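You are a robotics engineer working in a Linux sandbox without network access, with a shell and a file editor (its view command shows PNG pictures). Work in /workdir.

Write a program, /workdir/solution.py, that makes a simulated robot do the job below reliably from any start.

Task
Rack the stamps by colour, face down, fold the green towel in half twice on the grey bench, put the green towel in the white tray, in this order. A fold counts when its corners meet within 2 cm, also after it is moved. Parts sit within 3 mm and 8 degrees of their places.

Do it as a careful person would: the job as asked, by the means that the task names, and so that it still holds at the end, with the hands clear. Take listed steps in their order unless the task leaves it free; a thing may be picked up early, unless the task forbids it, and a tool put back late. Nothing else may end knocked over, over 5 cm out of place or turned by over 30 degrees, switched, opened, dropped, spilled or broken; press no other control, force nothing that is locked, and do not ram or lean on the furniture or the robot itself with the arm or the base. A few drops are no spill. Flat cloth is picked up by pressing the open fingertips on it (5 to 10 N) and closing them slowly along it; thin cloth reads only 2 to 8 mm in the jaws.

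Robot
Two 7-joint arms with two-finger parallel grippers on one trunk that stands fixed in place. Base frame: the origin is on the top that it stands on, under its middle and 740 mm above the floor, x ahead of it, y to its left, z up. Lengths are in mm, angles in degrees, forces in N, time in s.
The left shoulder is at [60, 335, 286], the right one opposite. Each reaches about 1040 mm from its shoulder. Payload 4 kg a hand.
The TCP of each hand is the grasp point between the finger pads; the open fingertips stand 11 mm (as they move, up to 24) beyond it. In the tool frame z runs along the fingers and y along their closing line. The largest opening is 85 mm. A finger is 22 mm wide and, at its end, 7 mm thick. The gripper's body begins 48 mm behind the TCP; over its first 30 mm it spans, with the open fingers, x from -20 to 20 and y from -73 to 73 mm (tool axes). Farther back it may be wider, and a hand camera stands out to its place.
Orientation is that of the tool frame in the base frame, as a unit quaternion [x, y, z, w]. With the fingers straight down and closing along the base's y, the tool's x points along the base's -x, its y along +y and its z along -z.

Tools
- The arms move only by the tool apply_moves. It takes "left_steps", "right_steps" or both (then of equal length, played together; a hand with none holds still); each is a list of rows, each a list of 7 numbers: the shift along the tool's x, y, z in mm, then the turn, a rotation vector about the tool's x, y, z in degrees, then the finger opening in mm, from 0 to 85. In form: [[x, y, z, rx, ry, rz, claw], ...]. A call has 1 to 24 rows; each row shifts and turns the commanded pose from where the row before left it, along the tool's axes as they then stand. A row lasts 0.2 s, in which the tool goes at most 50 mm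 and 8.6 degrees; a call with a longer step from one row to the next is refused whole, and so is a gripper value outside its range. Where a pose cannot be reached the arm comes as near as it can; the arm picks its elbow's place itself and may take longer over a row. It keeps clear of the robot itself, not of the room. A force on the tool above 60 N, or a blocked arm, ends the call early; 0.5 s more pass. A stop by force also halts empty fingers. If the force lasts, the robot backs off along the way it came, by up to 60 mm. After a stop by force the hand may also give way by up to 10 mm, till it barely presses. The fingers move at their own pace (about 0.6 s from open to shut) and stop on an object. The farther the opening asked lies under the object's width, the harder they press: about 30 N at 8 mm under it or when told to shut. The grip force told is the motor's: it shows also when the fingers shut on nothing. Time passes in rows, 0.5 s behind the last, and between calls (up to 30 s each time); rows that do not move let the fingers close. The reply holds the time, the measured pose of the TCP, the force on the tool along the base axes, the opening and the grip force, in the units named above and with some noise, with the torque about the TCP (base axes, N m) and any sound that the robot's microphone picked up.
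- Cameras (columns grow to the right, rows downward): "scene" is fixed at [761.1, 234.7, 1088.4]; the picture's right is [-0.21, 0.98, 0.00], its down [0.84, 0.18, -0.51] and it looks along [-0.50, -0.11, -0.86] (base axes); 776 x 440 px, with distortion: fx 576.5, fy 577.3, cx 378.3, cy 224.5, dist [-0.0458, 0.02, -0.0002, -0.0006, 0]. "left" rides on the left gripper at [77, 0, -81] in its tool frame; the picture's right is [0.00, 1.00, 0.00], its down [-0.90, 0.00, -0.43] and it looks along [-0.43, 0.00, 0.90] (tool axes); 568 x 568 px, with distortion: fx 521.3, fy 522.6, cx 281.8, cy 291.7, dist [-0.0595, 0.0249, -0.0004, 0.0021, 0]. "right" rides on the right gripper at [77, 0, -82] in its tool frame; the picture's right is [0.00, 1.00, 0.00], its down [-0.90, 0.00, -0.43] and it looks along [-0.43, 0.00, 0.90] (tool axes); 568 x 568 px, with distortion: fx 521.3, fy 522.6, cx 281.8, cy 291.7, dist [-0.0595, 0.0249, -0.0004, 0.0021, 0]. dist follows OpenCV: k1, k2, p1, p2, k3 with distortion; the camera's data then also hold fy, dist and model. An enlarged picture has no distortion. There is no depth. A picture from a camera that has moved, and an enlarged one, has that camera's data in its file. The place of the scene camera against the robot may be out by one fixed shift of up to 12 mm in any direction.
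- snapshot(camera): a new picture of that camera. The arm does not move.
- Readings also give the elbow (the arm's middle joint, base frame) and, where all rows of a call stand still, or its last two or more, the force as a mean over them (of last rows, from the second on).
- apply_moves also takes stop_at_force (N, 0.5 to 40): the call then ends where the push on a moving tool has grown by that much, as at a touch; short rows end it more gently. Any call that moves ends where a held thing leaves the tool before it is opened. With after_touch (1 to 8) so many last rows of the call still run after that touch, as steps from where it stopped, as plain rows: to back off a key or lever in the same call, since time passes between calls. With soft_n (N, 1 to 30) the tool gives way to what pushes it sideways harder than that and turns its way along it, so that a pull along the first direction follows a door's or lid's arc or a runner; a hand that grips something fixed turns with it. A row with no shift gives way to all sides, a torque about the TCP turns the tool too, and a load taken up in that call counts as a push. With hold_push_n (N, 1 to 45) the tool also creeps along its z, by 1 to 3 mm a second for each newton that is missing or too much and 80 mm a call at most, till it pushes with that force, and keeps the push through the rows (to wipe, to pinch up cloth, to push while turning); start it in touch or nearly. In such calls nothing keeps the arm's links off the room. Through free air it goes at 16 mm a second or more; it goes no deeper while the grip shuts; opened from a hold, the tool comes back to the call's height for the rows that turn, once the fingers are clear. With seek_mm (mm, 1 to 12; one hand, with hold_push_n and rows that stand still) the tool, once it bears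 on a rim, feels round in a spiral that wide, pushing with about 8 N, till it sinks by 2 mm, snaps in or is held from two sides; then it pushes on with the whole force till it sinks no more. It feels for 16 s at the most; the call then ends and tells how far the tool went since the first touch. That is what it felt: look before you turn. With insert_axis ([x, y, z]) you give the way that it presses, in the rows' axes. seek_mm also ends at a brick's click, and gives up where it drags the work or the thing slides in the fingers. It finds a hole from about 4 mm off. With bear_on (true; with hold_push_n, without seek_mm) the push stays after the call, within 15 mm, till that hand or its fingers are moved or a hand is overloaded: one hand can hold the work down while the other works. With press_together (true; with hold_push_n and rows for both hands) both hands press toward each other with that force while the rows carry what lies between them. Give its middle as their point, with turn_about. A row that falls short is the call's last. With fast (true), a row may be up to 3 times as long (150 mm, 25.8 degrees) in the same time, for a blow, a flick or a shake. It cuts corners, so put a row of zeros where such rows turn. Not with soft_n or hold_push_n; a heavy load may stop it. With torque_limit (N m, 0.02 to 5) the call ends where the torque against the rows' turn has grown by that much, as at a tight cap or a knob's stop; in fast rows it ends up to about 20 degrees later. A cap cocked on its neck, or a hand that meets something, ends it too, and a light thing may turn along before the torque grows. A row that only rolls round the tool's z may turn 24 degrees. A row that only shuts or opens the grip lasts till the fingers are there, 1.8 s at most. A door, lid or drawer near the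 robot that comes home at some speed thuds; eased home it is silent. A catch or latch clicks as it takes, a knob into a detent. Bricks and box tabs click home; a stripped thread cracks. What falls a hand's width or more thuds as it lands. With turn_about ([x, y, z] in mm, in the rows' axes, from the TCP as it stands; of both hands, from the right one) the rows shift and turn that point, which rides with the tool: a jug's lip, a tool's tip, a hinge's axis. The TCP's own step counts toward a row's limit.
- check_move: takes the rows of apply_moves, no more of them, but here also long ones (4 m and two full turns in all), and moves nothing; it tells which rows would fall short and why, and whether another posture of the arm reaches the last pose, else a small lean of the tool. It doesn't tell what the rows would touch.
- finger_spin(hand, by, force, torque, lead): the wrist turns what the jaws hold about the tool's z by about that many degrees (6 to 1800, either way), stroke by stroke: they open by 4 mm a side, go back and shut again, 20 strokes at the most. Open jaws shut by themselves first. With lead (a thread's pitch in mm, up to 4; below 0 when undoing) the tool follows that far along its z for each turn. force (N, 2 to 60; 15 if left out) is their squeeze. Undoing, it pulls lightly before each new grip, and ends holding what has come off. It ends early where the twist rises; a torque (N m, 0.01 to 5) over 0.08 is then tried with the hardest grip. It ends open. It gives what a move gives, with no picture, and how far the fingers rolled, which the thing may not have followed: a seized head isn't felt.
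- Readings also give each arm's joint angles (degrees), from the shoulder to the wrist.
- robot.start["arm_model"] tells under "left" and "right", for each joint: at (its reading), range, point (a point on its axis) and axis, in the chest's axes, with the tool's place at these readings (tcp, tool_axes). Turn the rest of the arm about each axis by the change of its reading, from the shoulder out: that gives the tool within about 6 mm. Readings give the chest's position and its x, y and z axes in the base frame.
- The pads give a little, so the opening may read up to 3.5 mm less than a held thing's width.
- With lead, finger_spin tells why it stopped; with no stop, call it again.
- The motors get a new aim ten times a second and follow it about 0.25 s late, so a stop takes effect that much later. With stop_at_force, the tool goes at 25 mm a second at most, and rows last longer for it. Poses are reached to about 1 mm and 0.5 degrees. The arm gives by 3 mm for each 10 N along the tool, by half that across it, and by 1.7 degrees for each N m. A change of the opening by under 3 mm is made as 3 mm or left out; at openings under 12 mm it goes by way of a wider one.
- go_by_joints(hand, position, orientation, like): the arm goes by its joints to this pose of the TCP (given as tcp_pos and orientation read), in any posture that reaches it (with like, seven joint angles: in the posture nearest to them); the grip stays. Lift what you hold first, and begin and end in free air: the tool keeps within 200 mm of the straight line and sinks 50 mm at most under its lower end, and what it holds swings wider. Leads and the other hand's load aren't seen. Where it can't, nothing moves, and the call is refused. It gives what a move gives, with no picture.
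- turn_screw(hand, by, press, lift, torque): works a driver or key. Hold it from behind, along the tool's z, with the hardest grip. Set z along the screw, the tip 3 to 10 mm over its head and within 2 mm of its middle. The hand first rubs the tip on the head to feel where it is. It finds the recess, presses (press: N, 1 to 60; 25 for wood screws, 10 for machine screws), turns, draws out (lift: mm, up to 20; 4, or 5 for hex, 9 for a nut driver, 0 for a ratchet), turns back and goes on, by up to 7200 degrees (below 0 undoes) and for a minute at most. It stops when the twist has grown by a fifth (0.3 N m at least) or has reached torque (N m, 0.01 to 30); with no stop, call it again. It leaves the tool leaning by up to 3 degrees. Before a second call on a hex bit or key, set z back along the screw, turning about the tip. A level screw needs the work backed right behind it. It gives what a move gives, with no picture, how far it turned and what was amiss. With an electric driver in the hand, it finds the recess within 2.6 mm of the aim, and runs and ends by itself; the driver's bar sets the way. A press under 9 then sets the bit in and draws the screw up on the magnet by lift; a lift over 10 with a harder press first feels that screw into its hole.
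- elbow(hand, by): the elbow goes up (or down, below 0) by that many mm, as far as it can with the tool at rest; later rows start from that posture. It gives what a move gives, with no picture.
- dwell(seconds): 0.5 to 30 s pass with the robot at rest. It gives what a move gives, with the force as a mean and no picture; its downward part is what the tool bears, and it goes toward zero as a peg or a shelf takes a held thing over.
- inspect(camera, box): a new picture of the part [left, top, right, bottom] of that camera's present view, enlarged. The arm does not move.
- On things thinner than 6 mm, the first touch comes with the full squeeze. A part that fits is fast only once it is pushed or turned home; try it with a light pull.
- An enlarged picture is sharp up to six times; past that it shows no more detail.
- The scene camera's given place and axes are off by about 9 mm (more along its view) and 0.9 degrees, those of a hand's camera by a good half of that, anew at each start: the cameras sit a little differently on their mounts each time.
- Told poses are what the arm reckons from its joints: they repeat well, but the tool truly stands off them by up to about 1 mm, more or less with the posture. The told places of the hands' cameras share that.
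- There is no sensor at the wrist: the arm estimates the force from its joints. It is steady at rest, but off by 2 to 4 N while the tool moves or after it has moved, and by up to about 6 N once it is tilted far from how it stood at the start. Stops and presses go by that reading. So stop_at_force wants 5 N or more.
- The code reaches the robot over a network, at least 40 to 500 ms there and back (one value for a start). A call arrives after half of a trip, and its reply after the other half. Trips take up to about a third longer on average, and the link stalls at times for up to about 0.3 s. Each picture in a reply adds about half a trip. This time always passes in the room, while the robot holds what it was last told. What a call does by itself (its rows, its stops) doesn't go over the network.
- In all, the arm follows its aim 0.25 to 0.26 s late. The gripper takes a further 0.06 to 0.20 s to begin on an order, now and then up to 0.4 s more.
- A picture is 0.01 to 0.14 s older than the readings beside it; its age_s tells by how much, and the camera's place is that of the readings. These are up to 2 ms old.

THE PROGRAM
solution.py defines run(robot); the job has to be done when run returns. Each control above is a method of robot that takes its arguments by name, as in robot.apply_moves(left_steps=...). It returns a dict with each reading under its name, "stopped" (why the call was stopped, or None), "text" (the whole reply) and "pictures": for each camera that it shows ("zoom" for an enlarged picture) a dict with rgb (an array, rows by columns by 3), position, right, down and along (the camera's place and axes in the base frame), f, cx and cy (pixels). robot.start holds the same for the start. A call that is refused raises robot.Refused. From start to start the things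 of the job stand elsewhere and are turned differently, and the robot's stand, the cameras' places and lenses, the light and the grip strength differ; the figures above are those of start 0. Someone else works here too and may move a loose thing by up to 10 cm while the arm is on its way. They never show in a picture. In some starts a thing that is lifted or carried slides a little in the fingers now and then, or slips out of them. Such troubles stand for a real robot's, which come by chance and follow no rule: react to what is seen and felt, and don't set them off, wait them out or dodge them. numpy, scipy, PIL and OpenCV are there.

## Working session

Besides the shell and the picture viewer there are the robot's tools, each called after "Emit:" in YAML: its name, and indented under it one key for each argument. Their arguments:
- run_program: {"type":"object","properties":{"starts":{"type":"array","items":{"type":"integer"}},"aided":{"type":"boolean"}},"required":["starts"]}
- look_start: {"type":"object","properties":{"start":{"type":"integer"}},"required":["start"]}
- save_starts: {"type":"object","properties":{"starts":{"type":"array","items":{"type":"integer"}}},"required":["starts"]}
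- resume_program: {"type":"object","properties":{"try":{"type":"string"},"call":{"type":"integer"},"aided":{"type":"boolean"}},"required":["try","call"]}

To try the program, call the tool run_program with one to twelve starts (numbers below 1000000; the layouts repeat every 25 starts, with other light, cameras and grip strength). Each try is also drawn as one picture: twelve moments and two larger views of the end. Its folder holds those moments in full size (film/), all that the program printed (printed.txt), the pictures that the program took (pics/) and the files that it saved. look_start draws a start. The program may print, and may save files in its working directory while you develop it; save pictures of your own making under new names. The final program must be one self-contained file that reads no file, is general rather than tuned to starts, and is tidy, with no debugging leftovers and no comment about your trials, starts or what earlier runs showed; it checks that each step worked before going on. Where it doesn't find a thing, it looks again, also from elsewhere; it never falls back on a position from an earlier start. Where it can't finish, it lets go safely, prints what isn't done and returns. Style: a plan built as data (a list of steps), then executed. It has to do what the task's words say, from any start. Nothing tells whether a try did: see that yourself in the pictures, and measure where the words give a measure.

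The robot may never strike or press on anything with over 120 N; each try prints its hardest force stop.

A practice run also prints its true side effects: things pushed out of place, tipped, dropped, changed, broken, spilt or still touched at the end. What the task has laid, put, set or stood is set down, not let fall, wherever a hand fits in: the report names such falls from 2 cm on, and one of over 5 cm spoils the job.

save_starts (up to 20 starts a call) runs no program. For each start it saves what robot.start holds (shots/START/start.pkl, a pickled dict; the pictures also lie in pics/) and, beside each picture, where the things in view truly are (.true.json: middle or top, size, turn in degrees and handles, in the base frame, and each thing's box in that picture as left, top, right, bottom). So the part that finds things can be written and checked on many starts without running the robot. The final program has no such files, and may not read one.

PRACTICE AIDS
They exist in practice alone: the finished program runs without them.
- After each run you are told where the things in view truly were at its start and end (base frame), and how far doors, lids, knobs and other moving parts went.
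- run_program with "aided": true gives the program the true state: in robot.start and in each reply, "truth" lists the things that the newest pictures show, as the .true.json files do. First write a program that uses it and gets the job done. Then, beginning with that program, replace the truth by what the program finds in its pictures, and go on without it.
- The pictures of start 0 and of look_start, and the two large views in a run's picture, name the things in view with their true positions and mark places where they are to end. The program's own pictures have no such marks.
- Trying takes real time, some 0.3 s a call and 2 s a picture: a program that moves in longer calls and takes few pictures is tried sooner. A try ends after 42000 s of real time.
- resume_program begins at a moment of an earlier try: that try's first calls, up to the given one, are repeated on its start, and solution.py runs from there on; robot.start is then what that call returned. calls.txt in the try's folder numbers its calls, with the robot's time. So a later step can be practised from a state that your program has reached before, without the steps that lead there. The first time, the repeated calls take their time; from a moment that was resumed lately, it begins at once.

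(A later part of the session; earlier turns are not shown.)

```bash
cd /workdir && ls && wc -l src/*.py && cat src/00_head.py src/05_motion.py src/90_plan.py
```

```text
__pycache__
_state.py
cache
cyc.py
dbg.py
ed.py
exp.py
exp2.py
explib.py
explib2.py
final.py
kin.py
layers.py
lc.sh
lg.sh
load.py
mk.sh
mont.py
once.py
pics
pics.py
pics2.py
resume.py
runs
shots
show.sh
sl.sh
solution.py
spr.py
src
src_good1
src_good2
src_good3
src_good4
src_old1
src_old2
src_old3
start0
t1.py
t_a.py
t_aim.py
t_bl.py
t_chi.py
t_die.py
t_die2.py
t_dump.py
t_err.py
t_fl.py
t_heaps.py
t_ins.py
t_ov.py
t_slid.py
t_sq.py
t_tips.py
t_top.py
t_top2.py
t_top3.py
t_tr.py
view
x1.py
x2.py
zooms.py
   60 src/00_head.py
  290 src/05_motion.py
   96 src/10_vision.py
  160 src/20_stampvision.py
  356 src/30_stamps.py
  129 src/40_towelvision.py
  469 src/50_towel.py
   53 src/90_plan.py
 1613 total
"""Racks the stamps by colour, folds the towel in half twice and lays it in the tray."""
import copy
import itertools
from collections import namedtuple

import cv2
import numpy as np
from scipy import ndimage, optimize
from scipy.spatial.transform import Rotation

# The robot (mm, degrees).
HANDS = ("left", "right")
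SIDE = {"left": 1, "right": -1}
SHOULDER = {hand: np.array([60.0, 330.0 * SIDE[hand], 286.0]) for hand in HANDS}
UPPER_ARM, FOREARM, WRIST = 420.8, 314.4, 309.5
CAMERA_AT = np.array([77.0, 0.0, -81.0])
CAMERA_LEAN = 25.5
FINGERS_DOWN = Rotation.from_quat([0, 1, 0, 0])
RESTING_PLACE = {"left": (440, 560, 180), "right": (520, -210, 180)}
WIDE = 85.0
AHEAD, LEFT, UP = np.eye(3)

# The fixed bench, which has a wall along its right edge, and the sizes of the parts.
BENCH_LOW, BENCH_HIGH = np.array([-245.0, -445.0]), np.array([445.0, 745.0])
STAMP_RADIUS, STAMP_HEIGHT, DIE_HEIGHT = 11.0, 50.0, 9.0
RACK_HEIGHT, RACK_PITCH, RING_RADIUS, RING_MIDDLE = 30.0, 44.0, 18.0, 15.3
HOLE_DEPTH = 22.0
TOWEL_WIDTH, TOWEL_LENGTH = 290.0, 385.0
TRAY_SIZE, TRAY_HEIGHT, TRAY_FLOOR = np.array([280.0, 230.0]), 30.0, 4.0

Pose = namedtuple("Pose", "position rotation")


class Trouble(Exception):
    """A step did not work as it should."""


def unit(v):
    v = np.asarray(v, float)
    return v / np.maximum(np.linalg.norm(v, axis=-1, keepdims=True), 1e-9)


def length(v):
    return np.linalg.norm(v, axis=-1)


def at_height(place, z):
    return np.array([place[0], place[1], z], float)


def heading(v):
    return float(np.degrees(np.arctan2(v[1], v[0])))


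def towards(degrees):
    return np.array([np.cos(np.radians(degrees)), np.sin(np.radians(degrees)), 0.0])


def wrapped(degrees):
    return (degrees + 180) % 360 - 180
# ---------------------------------------------------------------- arms

def attitude(yaw, pitch=0.0, roll=0.0):
    """Fingers down, leaning by pitch so that the wrist lies towards yaw; the camera is opposite."""
    return Rotation.from_euler("ZYX", [yaw, pitch, roll], degrees=True) * FINGERS_DOWN


def angles_of(rotation):
    """A hand's yaw, and its leans about the base's x and y."""
    return (rotation * FINGERS_DOWN.inv()).as_euler("zxy", degrees=True)


def tips_at(place, yaw, lean=(0.0, 0.0), opening=0.0):
    """The pose with the middle of the fingertips at a place; the wrist leans towards x and y by lean."""
    rotation = Rotation.from_euler("YX", [lean[0], -lean[1]], degrees=True) * attitude(yaw)
    return Pose(np.asarray(place, float) - rotation.apply(UP * tip_reach(opening)), rotation)


def looking_at(point, distance, yaw, pitch=CAMERA_LEAN, roll=0.0):
    """The pose from which the hand's camera has the point in the middle of its picture."""
    rotation = attitude(yaw, pitch, roll)
    sight = np.array([-np.sin(np.radians(CAMERA_LEAN)), 0, np.cos(np.radians(CAMERA_LEAN))])
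    return Pose(np.asarray(point, float) - rotation.apply(CAMERA_AT + distance * sight), rotation)


def raised(pose, height):
    return Pose(pose.position + height * UP, pose.rotation)


def turned(rotation, degrees):
    return Rotation.from_rotvec(degrees * UP, degrees=True) * rotation


def wrist_of(pose):
    return pose.position - pose.rotation.apply(WRIST * UP)


def posture(hand, pose):
    """The joint angles that reach a pose with the elbow up."""
    wrist = wrist_of(pose) - SHOULDER[hand]
    bend = np.arccos(np.clip((wrist @ wrist - UPPER_ARM ** 2 - FOREARM ** 2) / (2 * UPPER_ARM * FOREARM), -1, 1))
    lean = (np.arctan2(length(wrist[:2]), wrist[2])
            - np.arctan2(FOREARM * np.sin(bend), UPPER_ARM + FOREARM * np.cos(bend)))
    forearm = Rotation.from_euler("ZY", [np.radians(heading(wrist)), lean + bend])
    rest = (forearm.inv() * pose.rotation * Rotation.from_rotvec(np.pi * UP)).as_euler("ZYZ", degrees=True)
    if abs(rest[0]) > 100:
        rest = [wrapped(rest[0] + 180), -rest[1], wrapped(rest[2] + 180)]
    side = SIDE[hand]
    return np.array([-side * heading(wrist), np.degrees(lean), 0.0, np.degrees(bend),
                     side * rest[0], rest[1], side * rest[2]])


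def ease(hand, pose):
    """How many degrees a pose leaves before a joint's end or an awkward posture."""
    q = posture(hand, pose)
    return min(q[1], q[3] - 20, 143 - q[3], 100 - abs(q[4]), q[5] - 8, 115 - q[5], 165 - abs(q[6]))


def turn_between(hand, start, goal, last_joint=None):
    """The change of yaw and leans between two poses, the way round that the last joint allows."""
    turn = wrapped(angles_of(goal.rotation) - angles_of(start.rotation))
    before, after = posture(hand, start), posture(hand, goal)
    if last_joint is not None:
        before[6] = last_joint + wrapped(before[6] - last_joint)
    expected = -SIDE[hand] * (after - before)[[0, 6]].sum()
    turn[0] += 360 * round((expected - turn[0]) / 360)
    return turn


def between(start, goal, turn, part):
    return Pose(start.position + part * (goal.position - start.position),
                Rotation.from_euler("zxy", angles_of(start.rotation) + part * turn, degrees=True) * FINGERS_DOWN)


def roomy(hand, pose):
    """The pose, moved away from the shoulder where the upper arm would stand upright and the elbow swing."""
    q = posture(hand, pose)
    return Pose(pose.position + 6 * max(0, 12 - q[1]) * towards(-SIDE[hand] * q[0]), pose.rotation)


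def tip_reach(opening):
    """How far the fingertips stand beyond the TCP: they advance as they shut."""
    return float(np.interp(opening, [0, 20, 40, 60, 85], [24.0, 23.6, 22.0, 18.5, 11.0]))


def hand_spheres(opening):
    """Spheres (x, y, z, radius in the tool frame) that fill the fingers, and the rest of the hand."""
    tip, half = tip_reach(opening), opening / 2
    fingers = [(x, side * (half + r), tip - back, r) for side in (-1, 1) for x in (-7, 0, 7)
               for back, r in ((3.5, 3.5), (12, 4.5), (22, 5.5), (32, 7))]
    rest = [(0, side * y, z, r) for side in (-1, 1)
            for y, z, r in ((half + 14, tip - 50, 16), (half / 2 + 34, -60, 22))]
    rest += [(0, 0, -80, 36), (0, 0, -120, 42), (84, 0, -94, 24), (-50, 0, -100, 24), (0, 0, -WRIST, 66)]
    rest += [(60, y, -165, 26) for y in (-30, 0, 30)] + [(0, 0, z, 46) for z in (-170, -215, -260)]
    return np.array(fingers, float), np.array(rest, float)


def fixed_posts(hand):
    """The pole and the other arm's base, as upright cylinders (x, y, radius, height)."""
    x, y = SHOULDER[hand][:2]
    return [(0, 0, 62, 170), (0, 0, 25, 1500), (x, -y, 48, 230), (x, -y, 64, 760)]


def clearance(pose, opening, posts):
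    """The least gap between the hand and the wall or upright cylinders."""
    posts, gaps = np.array(posts, float), []
    for spheres, spare in zip(hand_spheres(opening), (0, 4)):
        points = pose.position + pose.rotation.apply(spheres[:, :3])
        beside = length(points[:, None, :2] - posts[:, :2]) - posts[:, 2]
        above = points[:, None, 2] - posts[:, 3]
        apart = np.where((beside > 0) & (above > 0), np.hypot(beside, above), np.maximum(beside, above))
        apart = np.minimum(apart.min(1), points[:, 1] - BENCH_LOW[1])
        gaps.append((apart - spheres[:, 3]).min() - spare)
    return min(gaps)


class Arms:
    """Moves the hands through poses given in the base frame, and takes the pictures."""

    def __init__(self, robot):
        self.robot = robot
        self.reading = robot.start
        self.grip = {hand: WIDE for hand in HANDS}
        self.mount = {camera: np.zeros(6) for camera in (*HANDS, "scene")}
        self.grey = {}
        self.posts = []

    def pose(self, hand):
        return Pose(np.array(self.reading[hand + "_tcp_pos"], float),
                    Rotation.from_quat(self.reading[hand + "_orientation"]))

    def tips(self, hand):
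        pose = self.pose(hand)
        return pose.position + pose.rotation.apply(UP * tip_reach(self.opening(hand)))

    def opening(self, hand):
        return self.reading[hand + "_grip_width"]

    def force(self, hand):
        return np.array(self.reading[hand + "_wrist_force"], float)

    def shifted(self, hand, shift):
        pose = self.pose(hand)
        return Pose(pose.position + shift, pose.rotation)

    def pause(self):
        """Lets the arms come to rest, and reads them again."""
        self.reading = self.robot.dwell(seconds=0.5)

    def look(self, camera):
        self.pause()
        fingers = (self.pose(camera), self.opening(camera)) if camera in HANDS else None
        return View(self.robot.snapshot(camera=camera)["pictures"][camera], self.mount[camera], fingers)

    def look_closely(self, point, reach):
        """The scene camera's enlarged picture of the bench round a point."""
        scene = self.look("scene")
        self.grey["scene"] = bench_grey(scene)
        rim = np.clip(scene.pixels(circle_points(point, [reach])[:, 0]), 0, scene.rgb.shape[1::-1]).astype(int)
        return View(self.robot.inspect(camera="scene", box=np.r_[rim.min(0), rim.max(0)].tolist())["pictures"]["zoom"])

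    def follow(self, paths, grips=None, **options):
        """Plays one pose (and opening) a row for each hand given; tells why it stopped, if it did.

        Beside the wall the calls are short, and the right elbow is brought back whenever it drifts out."""
        rows = {}
        for hand, path in paths.items():
            openings = np.broadcast_to((grips or {}).get(hand, self.grip[hand]), len(path))
            rows[hand] = [np.r_[a.rotation.inv().apply(b.position - a.position),
                                (a.rotation.inv() * b.rotation).as_rotvec(degrees=True), opening].tolist()
                          for a, b, opening in zip([self.pose(hand), *path], path, openings)]
            self.grip[hand] = float(openings[-1])
        by_wall = not options and any(wrist_of(pose)[1] < BENCH_LOW[1] + 345 for pose in paths.get("right", ()))
        batch = 6 if by_wall else 24
        for first in range(0, len(next(iter(rows.values()))), batch):
            if "right" in rows and self.reading["right_elbow"][1] < BENCH_LOW[1] + 110:
                self.reading = self.robot.elbow(hand="right", by=150)
                log("elbow off wall", self.reading["right_elbow"])
            steps = {hand + "_steps": rows[hand][first:first + batch] for hand in rows}
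            self.reading = self.robot.apply_moves(**steps, **options)
            if self.reading["stopped"]:
                break
        return self.reading["stopped"]

    def turn_to(self, hand, goal):
        return turn_between(hand, self.pose(hand), goal, self.reading[hand + "_joint angles"][6])

    def push(self, goals, step=40.0, grips=None, **options):
        """Goes straight from goal to goal (a pose or a list of them for each hand), at most step mm a row.

        grips gives one opening for a hand, or one for each goal. Tells why it stopped, if it did."""
        ways = {hand: [goal] if isinstance(goal, Pose) else list(goal) for hand, goal in goals.items()}
        paths, counts = {hand: [] for hand in ways}, []
        for ends in zip(*ways.values()):
            legs = [(path[-1], end, turn_between(hand, path[-1], end)) if path
                    else (self.pose(hand), end, self.turn_to(hand, end))
                    for (hand, path), end in zip(paths.items(), ends)]
            counts.append(1 + int(max(max(length(b.position - a.position) / step, length(turn) / 6.5)
                                      for a, b, turn in legs)))
            for path, leg in zip(paths.values(), legs):
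                path += [between(*leg, part) for part in np.linspace(0, 1, counts[-1] + 1)[1:]]
        openings = {hand: np.repeat(np.broadcast_to(grip, len(counts)), counts) for hand, grip in (grips or {}).items()}
        watch(self, paths)  #dev
        return self.follow(paths, openings, **options)

    def move(self, goals, step=40.0, grips=None):
        """Goes straight to the goals through free air."""
        stopped = self.push(goals, step, grips)
        if stopped:
            raise Trouble(stopped)
        for hand, goal in goals.items():
            goal = goal if isinstance(goal, Pose) else goal[-1]
            if self.miss(hand, goal) > 15:
                log(self.pose(hand).position, self.reading[hand + "_joint angles"], self.reading["text"].split("chest axes")[1][60:])
                raise Trouble(f"the {hand} hand did not get to {goal.position.round()}")

    def raise_elbow(self, hand):
        """Brings an elbow that has drifted sideways back to the top."""
        if abs(self.reading[hand + "_joint angles"][2]) > 35:
            self.reading = self.robot.elbow(hand=hand, by=150)
            log("elbow", hand, self.reading[hand + "_joint angles"][:3])

    def travel(self, hand, goal, opening=WIDE, step=45.0):
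        """Goes to a pose over the things on the bench; next to the wall or a post, the hand turns out in the open."""
        self.raise_elbow(hand)
        start, turn = self.pose(hand), self.turn_to(hand, goal)
        way = [roomy(hand, between(start, goal, turn, part)) for part in (0.25, 0.5, 0.75)] + [goal]
        gaps = [clearance(between(start, goal, turn, part), opening, fixed_posts(hand))
                for part in np.linspace(0, 1, 20)]
        if min(gaps) < min(25, gaps[0] - 1, gaps[-1] - 1):
            middle = np.clip((start.position + goal.position) / 2, (280, -180, 0), (450, 330, 0))
            middle[2] = max(start.position[2], goal.position[2]) + 10
            way = [roomy(hand, Pose(middle, pose.rotation)) for pose in (start, *way)] + [goal]
        stopped = self.push({hand: way}, step, {hand: opening})
        if stopped:
            raise Trouble(stopped)
        if self.miss(hand, goal) > 15:
            log("travel fell short", hand, goal.position, self.reading[hand + "_joint angles"])
            self.push({hand: self.shifted(hand, 80 * UP)})
            self.swing(hand, raised(goal, 80))
            self.move({hand: goal})

    def look_down(self, hand, point, distance):
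        """A picture of a point from above, from the easy pose that takes the least turning."""
        def merit(pose):
            room = min(ease(hand, pose), clearance(pose, WIDE, fixed_posts(hand)) / 2, 15)
            return room - abs(self.turn_to(hand, pose)[0]) / 50 + length(angles_of(pose.rotation)[1:]) / 5

        poses = [looking_at(point, distance, yaw, pitch) for yaw in range(0, 360, 15) for pitch in (CAMERA_LEAN, 12)]
        self.travel(hand, max(poses, key=merit))
        return self.look(hand)

    def miss(self, hand, goal):
        """How far a hand stands from a pose, in mm or degrees."""
        pose = self.pose(hand)
        return max(length(pose.position - goal.position), np.degrees((pose.rotation.inv() * goal.rotation).magnitude()))

    def settle(self, hand, goal):
        """Goes to a pose close by and corrects what the motors leave over."""
        for _ in range(4):
            self.pause()
            if self.miss(hand, goal) < 0.5:
                break
            self.move({hand: goal}, 10)

    def set_grip(self, grips, rows=1):
        """Changes the openings evenly over so many rows, with the hands at rest."""
        ramps = {hand: np.linspace(min(self.opening(hand), WIDE), grips[hand], rows + 1)[1:].clip(0, WIDE)
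                 for hand in grips}
        self.follow({hand: [self.pose(hand)] * rows for hand in grips}, ramps)

    def swing(self, hand, goal):
        """Goes to a pose high in free air by the joints, ending with the elbow up."""
        self.reading = self.robot.go_by_joints(
            hand=hand, position=goal.position.tolist(), orientation=goal.rotation.as_quat().tolist(),
            like=posture(hand, goal).tolist())
        if self.reading["stopped"]:
            raise Trouble(self.reading["stopped"])

    def rest(self, hand):
        """Takes an empty hand up and out of the other's way, and sets its elbow right if it has wandered."""
        goal = tips_at(RESTING_PLACE[hand], 135 * SIDE[hand])
        if self.miss(hand, goal) > 15:
            height = self.tips(hand)[2]
            if height < 95:
                self.move({hand: self.shifted(hand, (110 - height) * UP)}, 25, {hand: max(self.grip[hand], 30)})
            self.travel(hand, goal)
        if np.abs(posture(hand, goal) - self.reading[hand + "_joint angles"]).max() > 60:
            log("re-swing", hand, self.reading[hand + "_joint angles"])
            self.swing(hand, goal)
# ---------------------------------------------------------------- the plan

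# After trouble in a step its recovery runs, and the plan goes on from the step whose action is its fallback.
Step = namedtuple("Step", "aim action recovery fallback tries")


def make_plan(arms):
    stamps, towel = StampWork(arms), TowelWork(arms)
    return [
        Step("find the rack", stamps.find_rack, arms.pause, stamps.find_rack, 3),
        Step("rack the stamps by colour, face down", stamps.rack_all, stamps.let_go, stamps.rack_all, 10),
        Step("check the rack", stamps.check_rack, stamps.raise_fallen, stamps.rack_all, 4),
        Step("find the bench's front edge", towel.find_edge, arms.pause, towel.find_edge, 3),
        Step("bring in the right hand", stamps.hand_over, arms.pause, stamps.hand_over, 3),
        Step("take the towel by a corner", towel.take_corner, towel.let_go, towel.take_corner, 8),
        Step("take the opposite corner", towel.take_diagonal, towel.let_go, towel.take_corner, 6),
        Step("take the towel by a short side", towel.take_short_side, towel.let_go, towel.take_corner, 8),
        Step("spread the towel", towel.spread, towel.let_go, towel.take_corner, 6),
        Step("take the towel's flat side", towel.take_hem, towel.let_go, towel.take_corner, 8),
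        Step("fold the towel in half", towel.fold_once, towel.let_go, towel.take_corner, 5),
        Step("fold the towel in half again", towel.fold_twice, towel.let_go, towel.take_corner, 4),
        Step("put the towel in the tray", towel.put_in_tray, towel.let_go, towel.take_corner, 3),
        Step("check the towel in the tray", towel.check_tray, towel.let_go, towel.check_tray, 2),
    ]


def execute(plan, troubles, at=0):
    """Works through a plan; gives the steps that are not done."""
    failures = [0] * len(plan)
    while at < len(plan):
        step = plan[at]
        mark(at, plan)  #dev
        try:
            step.action()
            at += 1
        except troubles as trouble:
            print(f"{step.aim}: {trouble}")
            log("TROUBLE", step.aim, trouble)
            try:
                step.recovery()
            except troubles as further:
                print(f"while letting go: {further}")
                log("TROUBLE2", further)
            failures[at] += 1
            if failures[at] >= step.tries:
                break
            at = [other.action for other in plan].index(step.fallback)
    return plan[at:]


def run(robot):
    for step in execute(make_plan(Arms(robot)), (Trouble, robot.Refused, ValueError, IndexError)):
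        print("not done:", step.aim)
```

```bash
cd /workdir && cat src/50_towel.py
```

```text
# ---------------------------------------------------------------- folding the towel

PINCH_OPENING, PINCH_FORCE, PINCH_DEPTH = 46.0, 9.5, 26.0
CLOTH_RELEASE = 36.0
OVERHANG, CORNER_INSET = 15.0, 15.0
DIAGONAL = float(np.hypot(TOWEL_WIDTH, TOWEL_LENGTH))
HANG_HEIGHT = TOWEL_LENGTH
LOOKOUTS = [(300, 150, 0), (300, -100, 0), (180, 150, 0), (330, 300, 0), (300, -250, 0)]


def pinching(place, height, rotation):
    """The pose with the opened fingertips at a height over a place."""
    return Pose(at_height(place, height) - rotation.apply(UP * tip_reach(PINCH_OPENING)), rotation)


def other_than(hand):
    return HANDS[1 - HANDS.index(hand)]


class TowelWork:
    """Spreads the towel, folds it twice and lays it in the tray.

    Edges that have to meet are slid over the bench's front edge and taken by their faces, which leaves them flat."""

    def __init__(self, arms):
        self.arms = arms
        self.edge = None
        self.place = None
        self.spent = []
        self.twist = {}
        self.front = {}
        self.size = np.array([TOWEL_WIDTH, TOWEL_LENGTH])
        self.layers = 1

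    def find_edge(self):
        edges = [find_front_edge(self.arms.look_down("left", (BENCH_HIGH[0] - 45, y, 0), 330)) for y in (-60, 40)]
        if np.ptp(edges) > 4:
            raise Trouble("the bench's front edge is not clearly to be seen")
        self.edge = np.mean(edges)
        log("edge", edges)

    def outline(self, hand):
        return Shape([self.arms.look(hand)], self.arms.grey[hand])

    def survey(self, hand, distance=400, level=CLOTH_LEVEL):
        """The towel's whole outline, from as many places as it takes."""
        arms, views = self.arms, []
        if self.place is None:
            scene = arms.look("scene")
            shape = Shape([scene], bench_grey(scene))
            self.place = shape.points.mean(0) if shape.area > 3000 else LOOKOUTS[0]
        low, high = (180, -250, 0), (400, 330 + 200 * SIDE[hand], 0)
        place = np.clip(self.place, low, high)
        for elsewhere in LOOKOUTS:
            views.append(arms.look_down(hand, place, distance))
            shape = Shape(views, arms.grey[hand], level)
            if shape.area < 3000:
                place = np.clip(elsewhere, low, high)
                continue
            self.place, before = shape.points.mean(0), place
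            if len(shape.cut) > 20:
                place = np.clip(0.6 * shape.cut[len(shape.cut) // 2] + 0.4 * self.place, low, high)
            if length(place - before) < 25 or len(views) > 2:
                return shape
        self.place = None
        raise Trouble("the towel is not to be seen")

    def holds(self, hand):
        return self.arms.grip[hand] == 0 and self.arms.opening(hand) >= 1.0

    def check_hold(self, *hands):
        log("hold", [self.arms.opening(hand) for hand in hands])
        for hand in hands:
            if not self.holds(hand):
                raise Trouble(f"the {hand} hand has no hold of the towel")

    def plan_pinch(self, hand, tip):
        """How well and with what turn a hand can close across a tip, if may be with its camera on the cloth's side."""
        posts, choices = fixed_posts(hand) + self.arms.posts, []
        for twist, skew, pitch in itertools.product((0, -180), (0, -25, 25, -45, 45), (0, -10, 10, -20, 20)):
            yaw = heading(tip.inward) + 180 + twist + skew
            poses = [pinching(tip.place + PINCH_DEPTH * tip.inward, z, attitude(yaw, pitch)) for z in (0, 110)]
            room = min(min(ease(hand, pose), clearance(pose, PINCH_OPENING, posts) / 3, 8) for pose in poses)
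            beyond = max(0, poses[0].position[0] + 22 * abs(towards(yaw)[1]) - self.edge)
            choices.append((room - beyond + twist / 90 - abs(skew) / 15 - abs(pitch) / 5, twist, yaw, pitch))
        return max(choices)

    def pinch(self, hand, tip):
        """Presses the open fingertips on a tip of the towel and closes them; where no fold rises, it takes more."""
        arms = self.arms
        _, self.twist[hand], yaw, pitch = self.plan_pinch(hand, tip)
        rotation, above = attitude(yaw, pitch), 10 + abs(pitch) / 5
        for more in (0, 4, 8, 12):
            arms.travel(hand, pinching(tip.place + PINCH_DEPTH * tip.inward, 130, rotation), PINCH_OPENING + 20)
            seen = [other for other in self.outline(hand).tips() if length(other.place - tip.place) < 35]
            if not seen:
                raise Trouble("the towel's tip is no longer where it was")
            tip = min(seen, key=lambda other: length(other.place - tip.place) + other.angle / 4)
            log("pinch", hand, tip.place, heading(tip.inward), tip.angle, yaw, pitch, towel())
            spot, opening = tip.place + (PINCH_DEPTH + more) * tip.inward, PINCH_OPENING + 2 * more
            arms.move({hand: [pinching(spot, height, rotation) for height in (30, above)]}, 25, {hand: opening})
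            arms.pause()
            log("  level", (rotation.inv() * arms.pose(hand).rotation).as_rotvec(degrees=True), arms.force(hand), arms.reading[hand + "_torque"])
            ramp = np.r_[[opening] * 6, np.arange(opening - 4, 12, -4), 0]
            arms.follow({hand: [Pose(arms.pose(hand).position, rotation)] * len(ramp)}, {hand: ramp},
                        hold_push_n=PINCH_FORCE + float(np.clip(arms.force(hand)[2], -3, 3)))
            log("  shut", (rotation.inv() * arms.pose(hand).rotation).as_rotvec(degrees=True), arms.force(hand), arms.tips(hand) - spot, arms.opening(hand))
            arms.push({hand: arms.shifted(hand, 30 * UP)}, 15)
            if self.holds(hand) and not arms.reading["stopped"]:
                return
            self.release([hand])
        raise Trouble("the fingers raise no fold in the towel")

    def release(self, hands, away=0.0, opening=CLOTH_RELEASE, rise=12):
        """Opens the fingers, draws them away from the cloth while it sinks off them, and rises clear of it."""
        arms = self.arms
        arms.set_grip({hand: opening for hand in hands})
        arms.move({hand: arms.shifted(hand, away + rise * UP) for hand in hands}, 8)
        arms.move({hand: arms.shifted(hand, 110 * UP) for hand in hands}, 25)

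    def carry(self, span, yaw, stations, step=20):
        """Moves both hands, span apart, through stations.

        Each gives their middle, the turn of their line, and either one lean ahead or the leans of each hand."""
        def pose(hand, middle, turn, *leans):
            lean = leans[HANDS.index(hand)] if len(leans) > 1 else (leans[0], 0)
            return tips_at(np.array(middle) + SIDE[hand] * span / 2 * towards(90 + turn),
                           SIDE[hand] * yaw + turn + self.twist[hand], lean)

        self.arms.move({hand: [pose(hand, *station) for station in stations] for hand in HANDS}, step)
        self.check_hold(*HANDS)

    def span(self):
        return length((self.arms.tips("left") - self.arms.tips("right"))[:2])

    def middle(self, hands=HANDS):
        return np.mean([self.arms.tips(hand) for hand in hands], 0)

    def stretch(self, span, hands):
        """Draws the hands apart to a span, or till the cloth between them is taut."""
        arms, more = self.arms, span - self.span()
        line = unit((arms.tips("left") - arms.tips("right")) * (1, 1, 0))
        if more > 0:
            arms.push({hand: arms.shifted(hand, SIDE[hand] * more / len(hands) * line) for hand in hands}, 4,
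                      stop_at_force=7)
        log("stretched", round(span - more), self.span(), arms.force("left"), arms.force("right"))
        self.check_hold(*HANDS)

    def take_corner(self):
        """Takes the flattest and squarest corner with the right hand; one that has not served before goes first."""
        self.arms.rest("left")
        shape = self.survey("right")

        def merit(tip):
            awkward = 8 * max(0, 5 - self.plan_pinch("right", tip)[0]) + max(0, 110 - tip.place[0]) / 2
            spent = 40 * sum(length(tip.place[:2] - place[:2]) < 60 for place in self.spent[-3:])
            log("  tip", tip.place, round(shape.flaws(tip.place)), round(awkward), spent)
            return -shape.flaws(tip.place) - awkward - spent

        tip = max(shape.tips(), key=merit, default=None)
        if tip is None:
            raise Trouble("no corner of the towel is to be seen")
        self.spent.append(tip.place)
        self.pinch("right", tip)

    def trail(self):
        """Hangs the towel from the right hand and trails it along the bench; gives the tip that comes last."""
        arms = self.arms
        x, yaw = self.edge - 145, self.twist["right"] - 90
        self.place = np.array([x, -40, 0])
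        position, rotation = arms.pose("right")
        arms.move({"right": Pose(np.array([x + 20, position[1] / 2 + 90, 220]), rotation)})
        arms.move({"right": tips_at((x, 300, DIAGONAL - 20), yaw, (0, -45))}, 30)
        self.check_hold("right")
        arms.move({"right": [tips_at((x, 110, 370), yaw, (10, -20)), tips_at((x, -210, 70), yaw, (12, 5)),
                             tips_at((x, -275, 25), yaw, (10, 8))]}, 25)
        shape, held = Shape([arms.look_down("left", (x, 90, 0), 380)], arms.grey["left"]), arms.tips("right")
        tail = max(shape.tips(), key=lambda tip: length(tip.place - held) - tip.angle / 2, default=None)
        if tail is None:
            raise Trouble("the towel does not trail out")
        log("kite", tail.place, length(tail.place - held), tail.angle, shape.flaws(tail.place), towel())
        return tail

    def take_diagonal(self):
        """The left hand takes the trailing corner. If that is not the opposite one, the right hand changes to it."""
        for _ in range(5):
            tail = self.trail()
            if length(tail.place - self.arms.tips("right")) > TOWEL_LENGTH - 5:
                return self.pinch("left", tail)
            self.release(["right"], -15 * LEFT)
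            self.arms.rest("left")
            self.pinch("right", tail)
        raise Trouble("the towel does not hang open")

    def next_corner(self, shape, hand):
        """Of the towel laid down from its diagonal, the free corner that comes first along the hem from a hand."""
        held = self.arms.tips(hand)
        tips = [tip for tip in shape.tips() if tip.place[0] > held[0] + 60 and length(tip.place - held) > 120]
        if not tips:
            raise Trouble("no free corner of the towel is to be seen")
        return max(tips, key=lambda tip: SIDE[hand] * heading(tip.place - held) - tip.angle / 4)

    def lean_away(self, hand, place):
        """Leans a hand about its fingertips, so that its wrist leaves room for the other hand over a place."""
        def merit(pose):
            room = min(ease(hand, pose), clearance(pose, 0, fixed_posts(hand) + self.arms.posts), 3)
            return 20 * room + min(length((wrist_of(pose) - place)[:2]), 210)

        yaw = 90 * SIDE[hand] + self.twist[hand]
        poses = [tips_at(self.arms.tips(hand), yaw, (ahead, aside)) for ahead in (25, 15, 5) for aside in (0, 10, 20)]
        log("  lean", [round(merit(pose)) for pose in poses])
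        self.arms.move({hand: max(poses, key=merit)})

    def take_short_side(self):
        """Lays the towel down from its diagonal. The hand farther from the upper layer's free corner changes to it."""
        arms, taut = self.arms, DIAGONAL - 2 * PINCH_DEPTH
        self.carry(min(self.span(), taut) - 10, 90, [((300, 0, 200), 0, 25), ((260, 30, 290), 0, 40)], 30)
        self.stretch(taut, HANDS)
        self.carry(self.span() - 8, 90, [((self.edge + 50, 70, 260), 0, 0), ((self.edge + 50, 70, 140), 0, 0),
                                         ((self.edge - 135, 70, 115), 1, 20), ((self.edge - 230, 70, 20), 2, 25)])
        self.place = np.array([self.edge - 100, 70, 0])
        shape = Shape([arms.look_closely(self.place, 190)], arms.grey["scene"])

        def on_top(hand):
            corner = self.next_corner(shape, hand).place
            too_far = length(corner - arms.tips(hand)) > TOWEL_WIDTH + 25
            log("  top", hand, corner, too_far, shape.hem_strength(corner, -SIDE[hand] * np.arange(105, 156, 2)))
            return not too_far, shape.hem_strength(corner, -SIDE[hand] * np.arange(105, 156, 2))

        keeper = max(HANDS, key=on_top) if self.span() > TOWEL_LENGTH - 15 else "right"
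        taker = other_than(keeper)
        self.spent += [arms.tips(hand) for hand in HANDS]
        self.release([taker], 10 * AHEAD)
        tip = self.next_corner(Shape([arms.look_down(taker, self.place, 380)], arms.grey[taker]), keeper)
        log("triangle", keeper, tip.place, length(tip.place - arms.tips(keeper)), towel())
        if not 160 < length(tip.place - arms.tips(keeper)) < TOWEL_WIDTH + 10:
            raise Trouble("the towel's short side does not lie free")
        self.lean_away(keeper, tip.place)
        self.pinch(taker, tip)
        arms.move({hand: arms.shifted(hand, 100 * UP) for hand in HANDS}, 30)
        self.stretch(TOWEL_WIDTH - 55, [taker])
        if self.span() < TOWEL_WIDTH - 110:
            raise Trouble("the towel's short side does not come free")

    def spread(self):
        """Hangs the towel from a short side and draws it over the bench's edge, so that the other one lies flat."""
        span, edge = self.span() - 3, self.edge
        for step, stations in ((30, [(350, 80, 280, 20), (edge - 50, 55, HANG_HEIGHT + 5, 15)]),
                               (25, [(edge + 30, 55, HANG_HEIGHT + 5, 0), (edge + 30, 55, HANG_HEIGHT - 75, 0),
                                     (330, 55, 230, 15), (250, 55, 175, 25), (170, 55, 175, 30),
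                                     (210, 55, 90, 15), (275, 55, 20, 0)])):
            self.carry(span, 110, [((x, y, z), 0, lean) for x, y, z, lean in stations], step)
            log("spread", peek(self.arms, 280, (380, 55, 150)))
        self.release(HANDS)
        self.place = np.array([edge - 130, 55, 0])

    def slide(self, corners, goal, yaw, lean):
        """Slides the towel by its front corners, with the fingertips pressed on it, till their middle is at a goal."""
        arms, opening, behind = self.arms, 16, 27 + max(goal[0] - self.edge, OVERHANG)
        middle, side = (corners["left"] + corners["right"]) / 2, corners["left"] - corners["right"]

        def on(hand, part, z):
            turn = (1 - part) * (heading(side) - 90)
            place = (middle + part * (at_height(goal, 0) - middle) - behind * towards(turn)
                     + SIDE[hand] * (length(side) / 2 - 25) * towards(turn + 90))
            return tips_at(place + z * UP, yaw * SIDE[hand] + turn, (0, lean * SIDE[hand]), opening)

        for hand in reversed(HANDS):
            if arms.miss(hand, on(hand, 0, 90)) > 30:
                above = on(hand, 0, 110)
                arms.travel(hand, Pose(above.position + 50 * SIDE[hand] * LEFT, above.rotation), opening)
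        level = 1 + CLOTH_LEVEL * self.layers
        arms.move({hand: [on(hand, 0, z) for z in (40, level + 8, level)] for hand in HANDS})
        offset = float(np.clip(max(arms.force(hand)[2] for hand in HANDS), 0, 3))
        rows = 3 + int(max(length(on(hand, 1, 0).position - on(hand, 0, 0).position) for hand in HANDS) / 10)
        parts = np.r_[[0] * 4, np.linspace(0, 1, min(rows, 19)), 1]
        log("  press", [(arms.tips(hand)[2].round(1), arms.force(hand)[2]) for hand in HANDS])
        arms.follow({hand: [on(hand, part, level) for part in parts] for hand in HANDS}, hold_push_n=7 + offset)
        log("  pressed", [(arms.tips(hand)[2].round(1), arms.force(hand)[2]) for hand in HANDS])
        arms.move({hand: on(hand, 1, 100) for hand in HANDS}, 25)

    def slide_out(self, corners, y, yaw, lean, overhang=OVERHANG):
        """Slides the towel's front side just over the bench's edge; tells along y where to take its corners."""
        half = length(corners["left"] - corners["right"]) / 2
        for _ in range(4):
            self.slide(corners, (self.edge + overhang, y), yaw, lean)
            corners = {hand: self.outline(hand).front_corner(SIDE[hand], (self.edge, y + SIDE[hand] * half))
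                       for hand in HANDS}
            y = (corners["left"][1] + corners["right"][1]) / 2
            log("slid", corners, towel())
            if all(abs(corner[0] - self.edge - overhang) < 7 for corner in corners.values()):
                return {hand: corners[hand][1] - CORNER_INSET * SIDE[hand] for hand in HANDS}
        raise Trouble("the towel did not slide to the bench's edge")

    def take_faces(self, places, yaw, leans):
        """Takes the cloth that sticks out over the bench's edge by its faces; the lower finger sweeps it up."""
        arms, tilt, wide = self.arms, 50, 48
        across = np.array([-np.cos(np.radians(tilt)), 0, np.sin(np.radians(tilt))])

        def lower_tip_at(hand, out, z, opening):
            lean = leans[HANDS.index(hand)]
            place = (self.edge + out + 11 * np.sin(np.radians(abs(lean))), places[hand], z)
            return tips_at(place + across * opening / 2, yaw * SIDE[hand], (tilt - max(z - 3, 0) / 4, lean), opening)

        for step, stations in ((35, [(28, 60, wide), (28, -8, wide), (0, -24, wide)]),
                               (20, [(0, -15, wide), (4, -7, wide), (0, -4, wide), (0, 0, wide),
                                     (0, 2, 30), (0, 3, 12), (0, 3, 0), (0, 3, 0)])):
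            arms.move({hand: [lower_tip_at(hand, *station) for station in stations] for hand in places}, step,
                      {hand: [station[2] for station in stations] for hand in places})
        arms.pause()
        self.twist = dict.fromkeys(HANDS, 0)
        log("face", [arms.force(hand) for hand in places])
        self.check_hold(*places)

    def find_hem(self):
        """The corners of the short side that lies flat and faces the bench's edge."""
        self.arms.rest("left")
        shape = self.survey("right", 430)

        def misfit(pair):
            right, left = (tip.place for tip in pair)
            angles = [shape.around(corner, 50)[0] for corner in (right, left)]
            return max(abs(length(left - right) - TOWEL_WIDTH) / 18, abs(heading(left - right) - 90) / 28,
                       shape.crookedness(right, left) / 15, np.abs(np.subtract(angles, 95)).max() / 20)

        facing = [tip for tip in shape.tips() if tip.inward @ AHEAD < 0]
        pair = min(itertools.permutations(facing, 2), key=misfit, default=None)
        log("hem", pair and [misfit(pair), pair[0].place, pair[1].place, shape.crookedness(pair[0].place, pair[1].place), [shape.around(t.place, 50)[0] for t in pair]], towel())
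        if pair is None or misfit(pair) > 1:
            raise Trouble("the towel does not lie flat")
        return {hand: shape.corner(-tip.inward, tip.place) for hand, tip in zip(reversed(HANDS), pair)}

    def take_hem(self):
        corners, self.layers = self.find_hem(), 1
        if max(corner[0] for corner in corners.values()) > self.edge + OVERHANG:
            self.slide(corners, (self.edge - 45, 40), 90, 0)
            corners = self.find_hem()
        self.size = np.array([1, TOWEL_LENGTH / TOWEL_WIDTH]) * length(corners["left"] - corners["right"])
        self.take_faces(self.slide_out(corners, 30, 90, 0), 90, (0, 0))

    def find_ends(self, turn):
        """The corners that lie on the bench ahead of the hands, whose line is turned so far from the bench's edge."""
        ahead, aside = towards(180 + turn), towards(90 + turn)
        ends = {hand: self.outline(hand).corner(ahead + SIDE[hand] * aside, self.arms.tips(hand) + 90 * ahead)
                for hand in HANDS}
        log("ends", ends, length(ends["left"] - ends["right"]), towel())
        return ends

    def lay_onto(self, ends, span, yaw, stations, drift):
        """Lays the held corners on the lying ones, allowing for their drift as they slip off the fingers.

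        Stations tell how far short of the aim and how high the hands are, and their leans."""
        ahead = np.cross(UP, unit(ends["left"] - ends["right"]))
        aims = {hand: ends[hand] - at_height(drift, 0) for hand in HANDS}
        middle, turn = (aims["left"] + aims["right"]) / 2, heading(aims["left"] - aims["right"]) - 90
        self.carry(span, yaw, [(middle - short * ahead + z * UP, turn, *leans) for short, z, *leans in stations], 15)
        self.release(HANDS, 22 * ahead, 20, -2)
        self.place = middle - 60 * ahead

    def check_fold(self, crease, size):
        """Makes sure of a fold whose crease faces a direction, and notes the front corners."""
        self.arms.rest("left")
        shape = self.survey("right", 150 + size[0])
        log("fold", towel())
        if not shape.is_folded(crease, size):
            raise Trouble("the towel's corners do not meet")
        self.front = {hand: shape.corner(AHEAD + SIDE[hand] * LEFT) for hand in HANDS}
        self.layers *= 2

    def fold_once(self):
        """Lays the hanging towel down along the bench's edge and brings the held side back onto the other."""
        span = self.span() + 3
        x, y = self.edge - 3 - self.size[0] / 2, self.arms.tips("left")[1] - span / 2
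        self.carry(span, 90, [((self.edge - 20, y, 80), 0, 30),
                              ((350, y, 240), 0, 20),
                              ((340, 70, HANG_HEIGHT), 0, (20, -5), (15, 0)),
                              ((x + 15, 100, HANG_HEIGHT), -30, (12, 0), (10, 0)),
                              ((x + 10, 135, HANG_HEIGHT), -60, (6, 0), (3, -5))], 30)
        for _ in range(3):
            self.carry(span, 90, [((x, 170, HANG_HEIGHT), -90, (5, 0), (0, -20)),
                                  ((x, -30, 290), -90, (0, 0), (0, 10)),
                                  ((x, -95, 175), -90, (0, 0), (0, 15)),
                                  ((x, 20, 125), -90, (0, 0), (0, 0))])
            ends = self.find_ends(-90)
            hem = ends["left"] - ends["right"]
            if abs(length(hem) - self.size[0]) < 10 and abs(heading(hem)) < 7:
                break
        else:
            raise Trouble("the towel does not lie down straight")
        self.lay_onto(ends, span, 90, [(90, 125, 0), (25, 60, (0, 0), (0, 5)), (0, 9, (0, 0), (0, 5))], (1, 22))
        self.check_fold(-LEFT, self.size / (1, 2))

    def fold_twice(self):
        """Takes both layers at the front end and lays it on the other end."""
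        arms = self.arms
        self.take_faces(self.slide_out(self.front, self.place[1], -90, 8), -90, (8, -8))
        span, start = self.span() + 2, at_height(self.middle(), 0)
        arc = ((-20, 45, 35, 8), (-70, 100, 15, 8), (-128, 120, 0, 8), (-184, 100, -5, 3))
        self.carry(span, -90, [(start + (x, 0, z), 0, (tilt, lean), (tilt, -8)) for x, z, tilt, lean in arc], 15)
        self.lay_onto(self.find_ends(0), span, -90,
                      [(70, 100, (-5, 3), (-5, -9)), (25, 55, (0, -1), (2, -9)), (0, 14, (6, -3), (8, -9))], (-26, -1))
        arms.move({hand: arms.shifted(hand, (130, 100 * SIDE[hand], 0)) for hand in HANDS})
        self.check_fold(AHEAD, self.size[::-1] / 2)

    def locate_tray(self):
        arms = self.arms
        scene = arms.look("scene")
        guess = find_tray(scene, bench_grey(scene))
        places = [(x, y, 0) for y in (530, 440, 620) for x in (250, 170, 330)]
        for place in ([guess[0]] if guess else []) + places:
            tray = find_tray(arms.look_down("left", place, 470), arms.grey["left"])
            log("tray", guess, tray)
            if tray:
                return tray
        raise Trouble("the tray is not to be seen")

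    def put_in_tray(self):
        """Takes the folded towel by both ends of its last crease, hangs it into the tray and lays it down there."""
        arms, overhang, leans = self.arms, 25, (0, -30)
        places = self.slide_out(self.front, self.place[1], -90, 8, overhang)
        arms.move({hand: arms.shifted(hand, (0, 100 * SIDE[hand], 30)) for hand in HANDS})
        waiting = arms.pose("left")
        tray, turn = self.locate_tray()
        arms.travel("left", waiting, 48)
        self.take_faces({hand: places[hand] - inset * SIDE[hand] for hand, inset in zip(HANDS, (10, 15))}, -90, leans)
        hanging, along = self.size[0] / 2 - overhang, towards(turn)

        def arc(foot, turn):
            """From hanging over a place to lying on from it, always drawn a little."""
            way = [(0, hanging + 55)] + [(hanging * towards(angle)[1] + angle / 3, hanging * towards(angle)[0])
                                         for angle in (0, 25, 50, 75, 82)]
            return [(foot + ahead * towards(turn) + z * UP, turn, *((18, lean) for lean in leans)) for ahead, z in way]

        up = arc(at_height(self.middle(), 0) - (hanging + 20) * AHEAD, 0)[::-1]
        down = arc(at_height(tray, TRAY_FLOOR) - (self.size[0] / 2 - 75) * along, turn)
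        past_shoulder = (at_height(SHOULDER["left"] + 230 * AHEAD, down[0][0][2]), *down[0][1:])
        self.carry(self.span() + 1, -90, [*up, past_shoulder, *down], 20)
        self.release(HANDS, 18 * along, 20, 0)
        self.place = tray
        arms.move({"right": arms.shifted("right", (0, -400, 30))})
        arms.rest("right")

    def check_tray(self):
        """Makes sure that the towel lies inside the tray, still folded, and takes the hand away."""
        tray, turn = self.locate_tray()
        shape = self.survey("left", 350, TRAY_FLOOR + 2 * CLOTH_LEVEL)
        if (np.abs((shape.points - tray) @ np.c_[towards(turn), towards(turn + 90)]) > TRAY_SIZE / 2).any():
            raise Trouble("the towel does not lie inside the tray")
        log("fold", towel())
        if not shape.is_folded(towards(turn), self.size[::-1] / 2):
            raise Trouble("the towel's corners no longer meet")
        self.arms.rest("left")

    def let_go(self):
        """Lays down over the bench whatever the hands hold of the towel, and takes them away."""
        arms = self.arms
        holding = [hand for hand in HANDS if self.holds(hand)]
        for hand in HANDS:
            if hand not in holding:
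                arms.rest(hand)
        if holding:
            middle = self.middle(holding)
            goal = np.clip(middle, (250, -100, 20), (self.edge - 100, 250, 20))
            arms.push({hand: [arms.shifted(hand, at_height(goal, z) - middle) for z in (max(middle[2], 20), 20)]
                       for hand in holding}, 25)
            self.spent += [arms.tips(hand) for hand in holding]
            self.release(holding)
        for hand in holding:
            arms.rest(hand)
```

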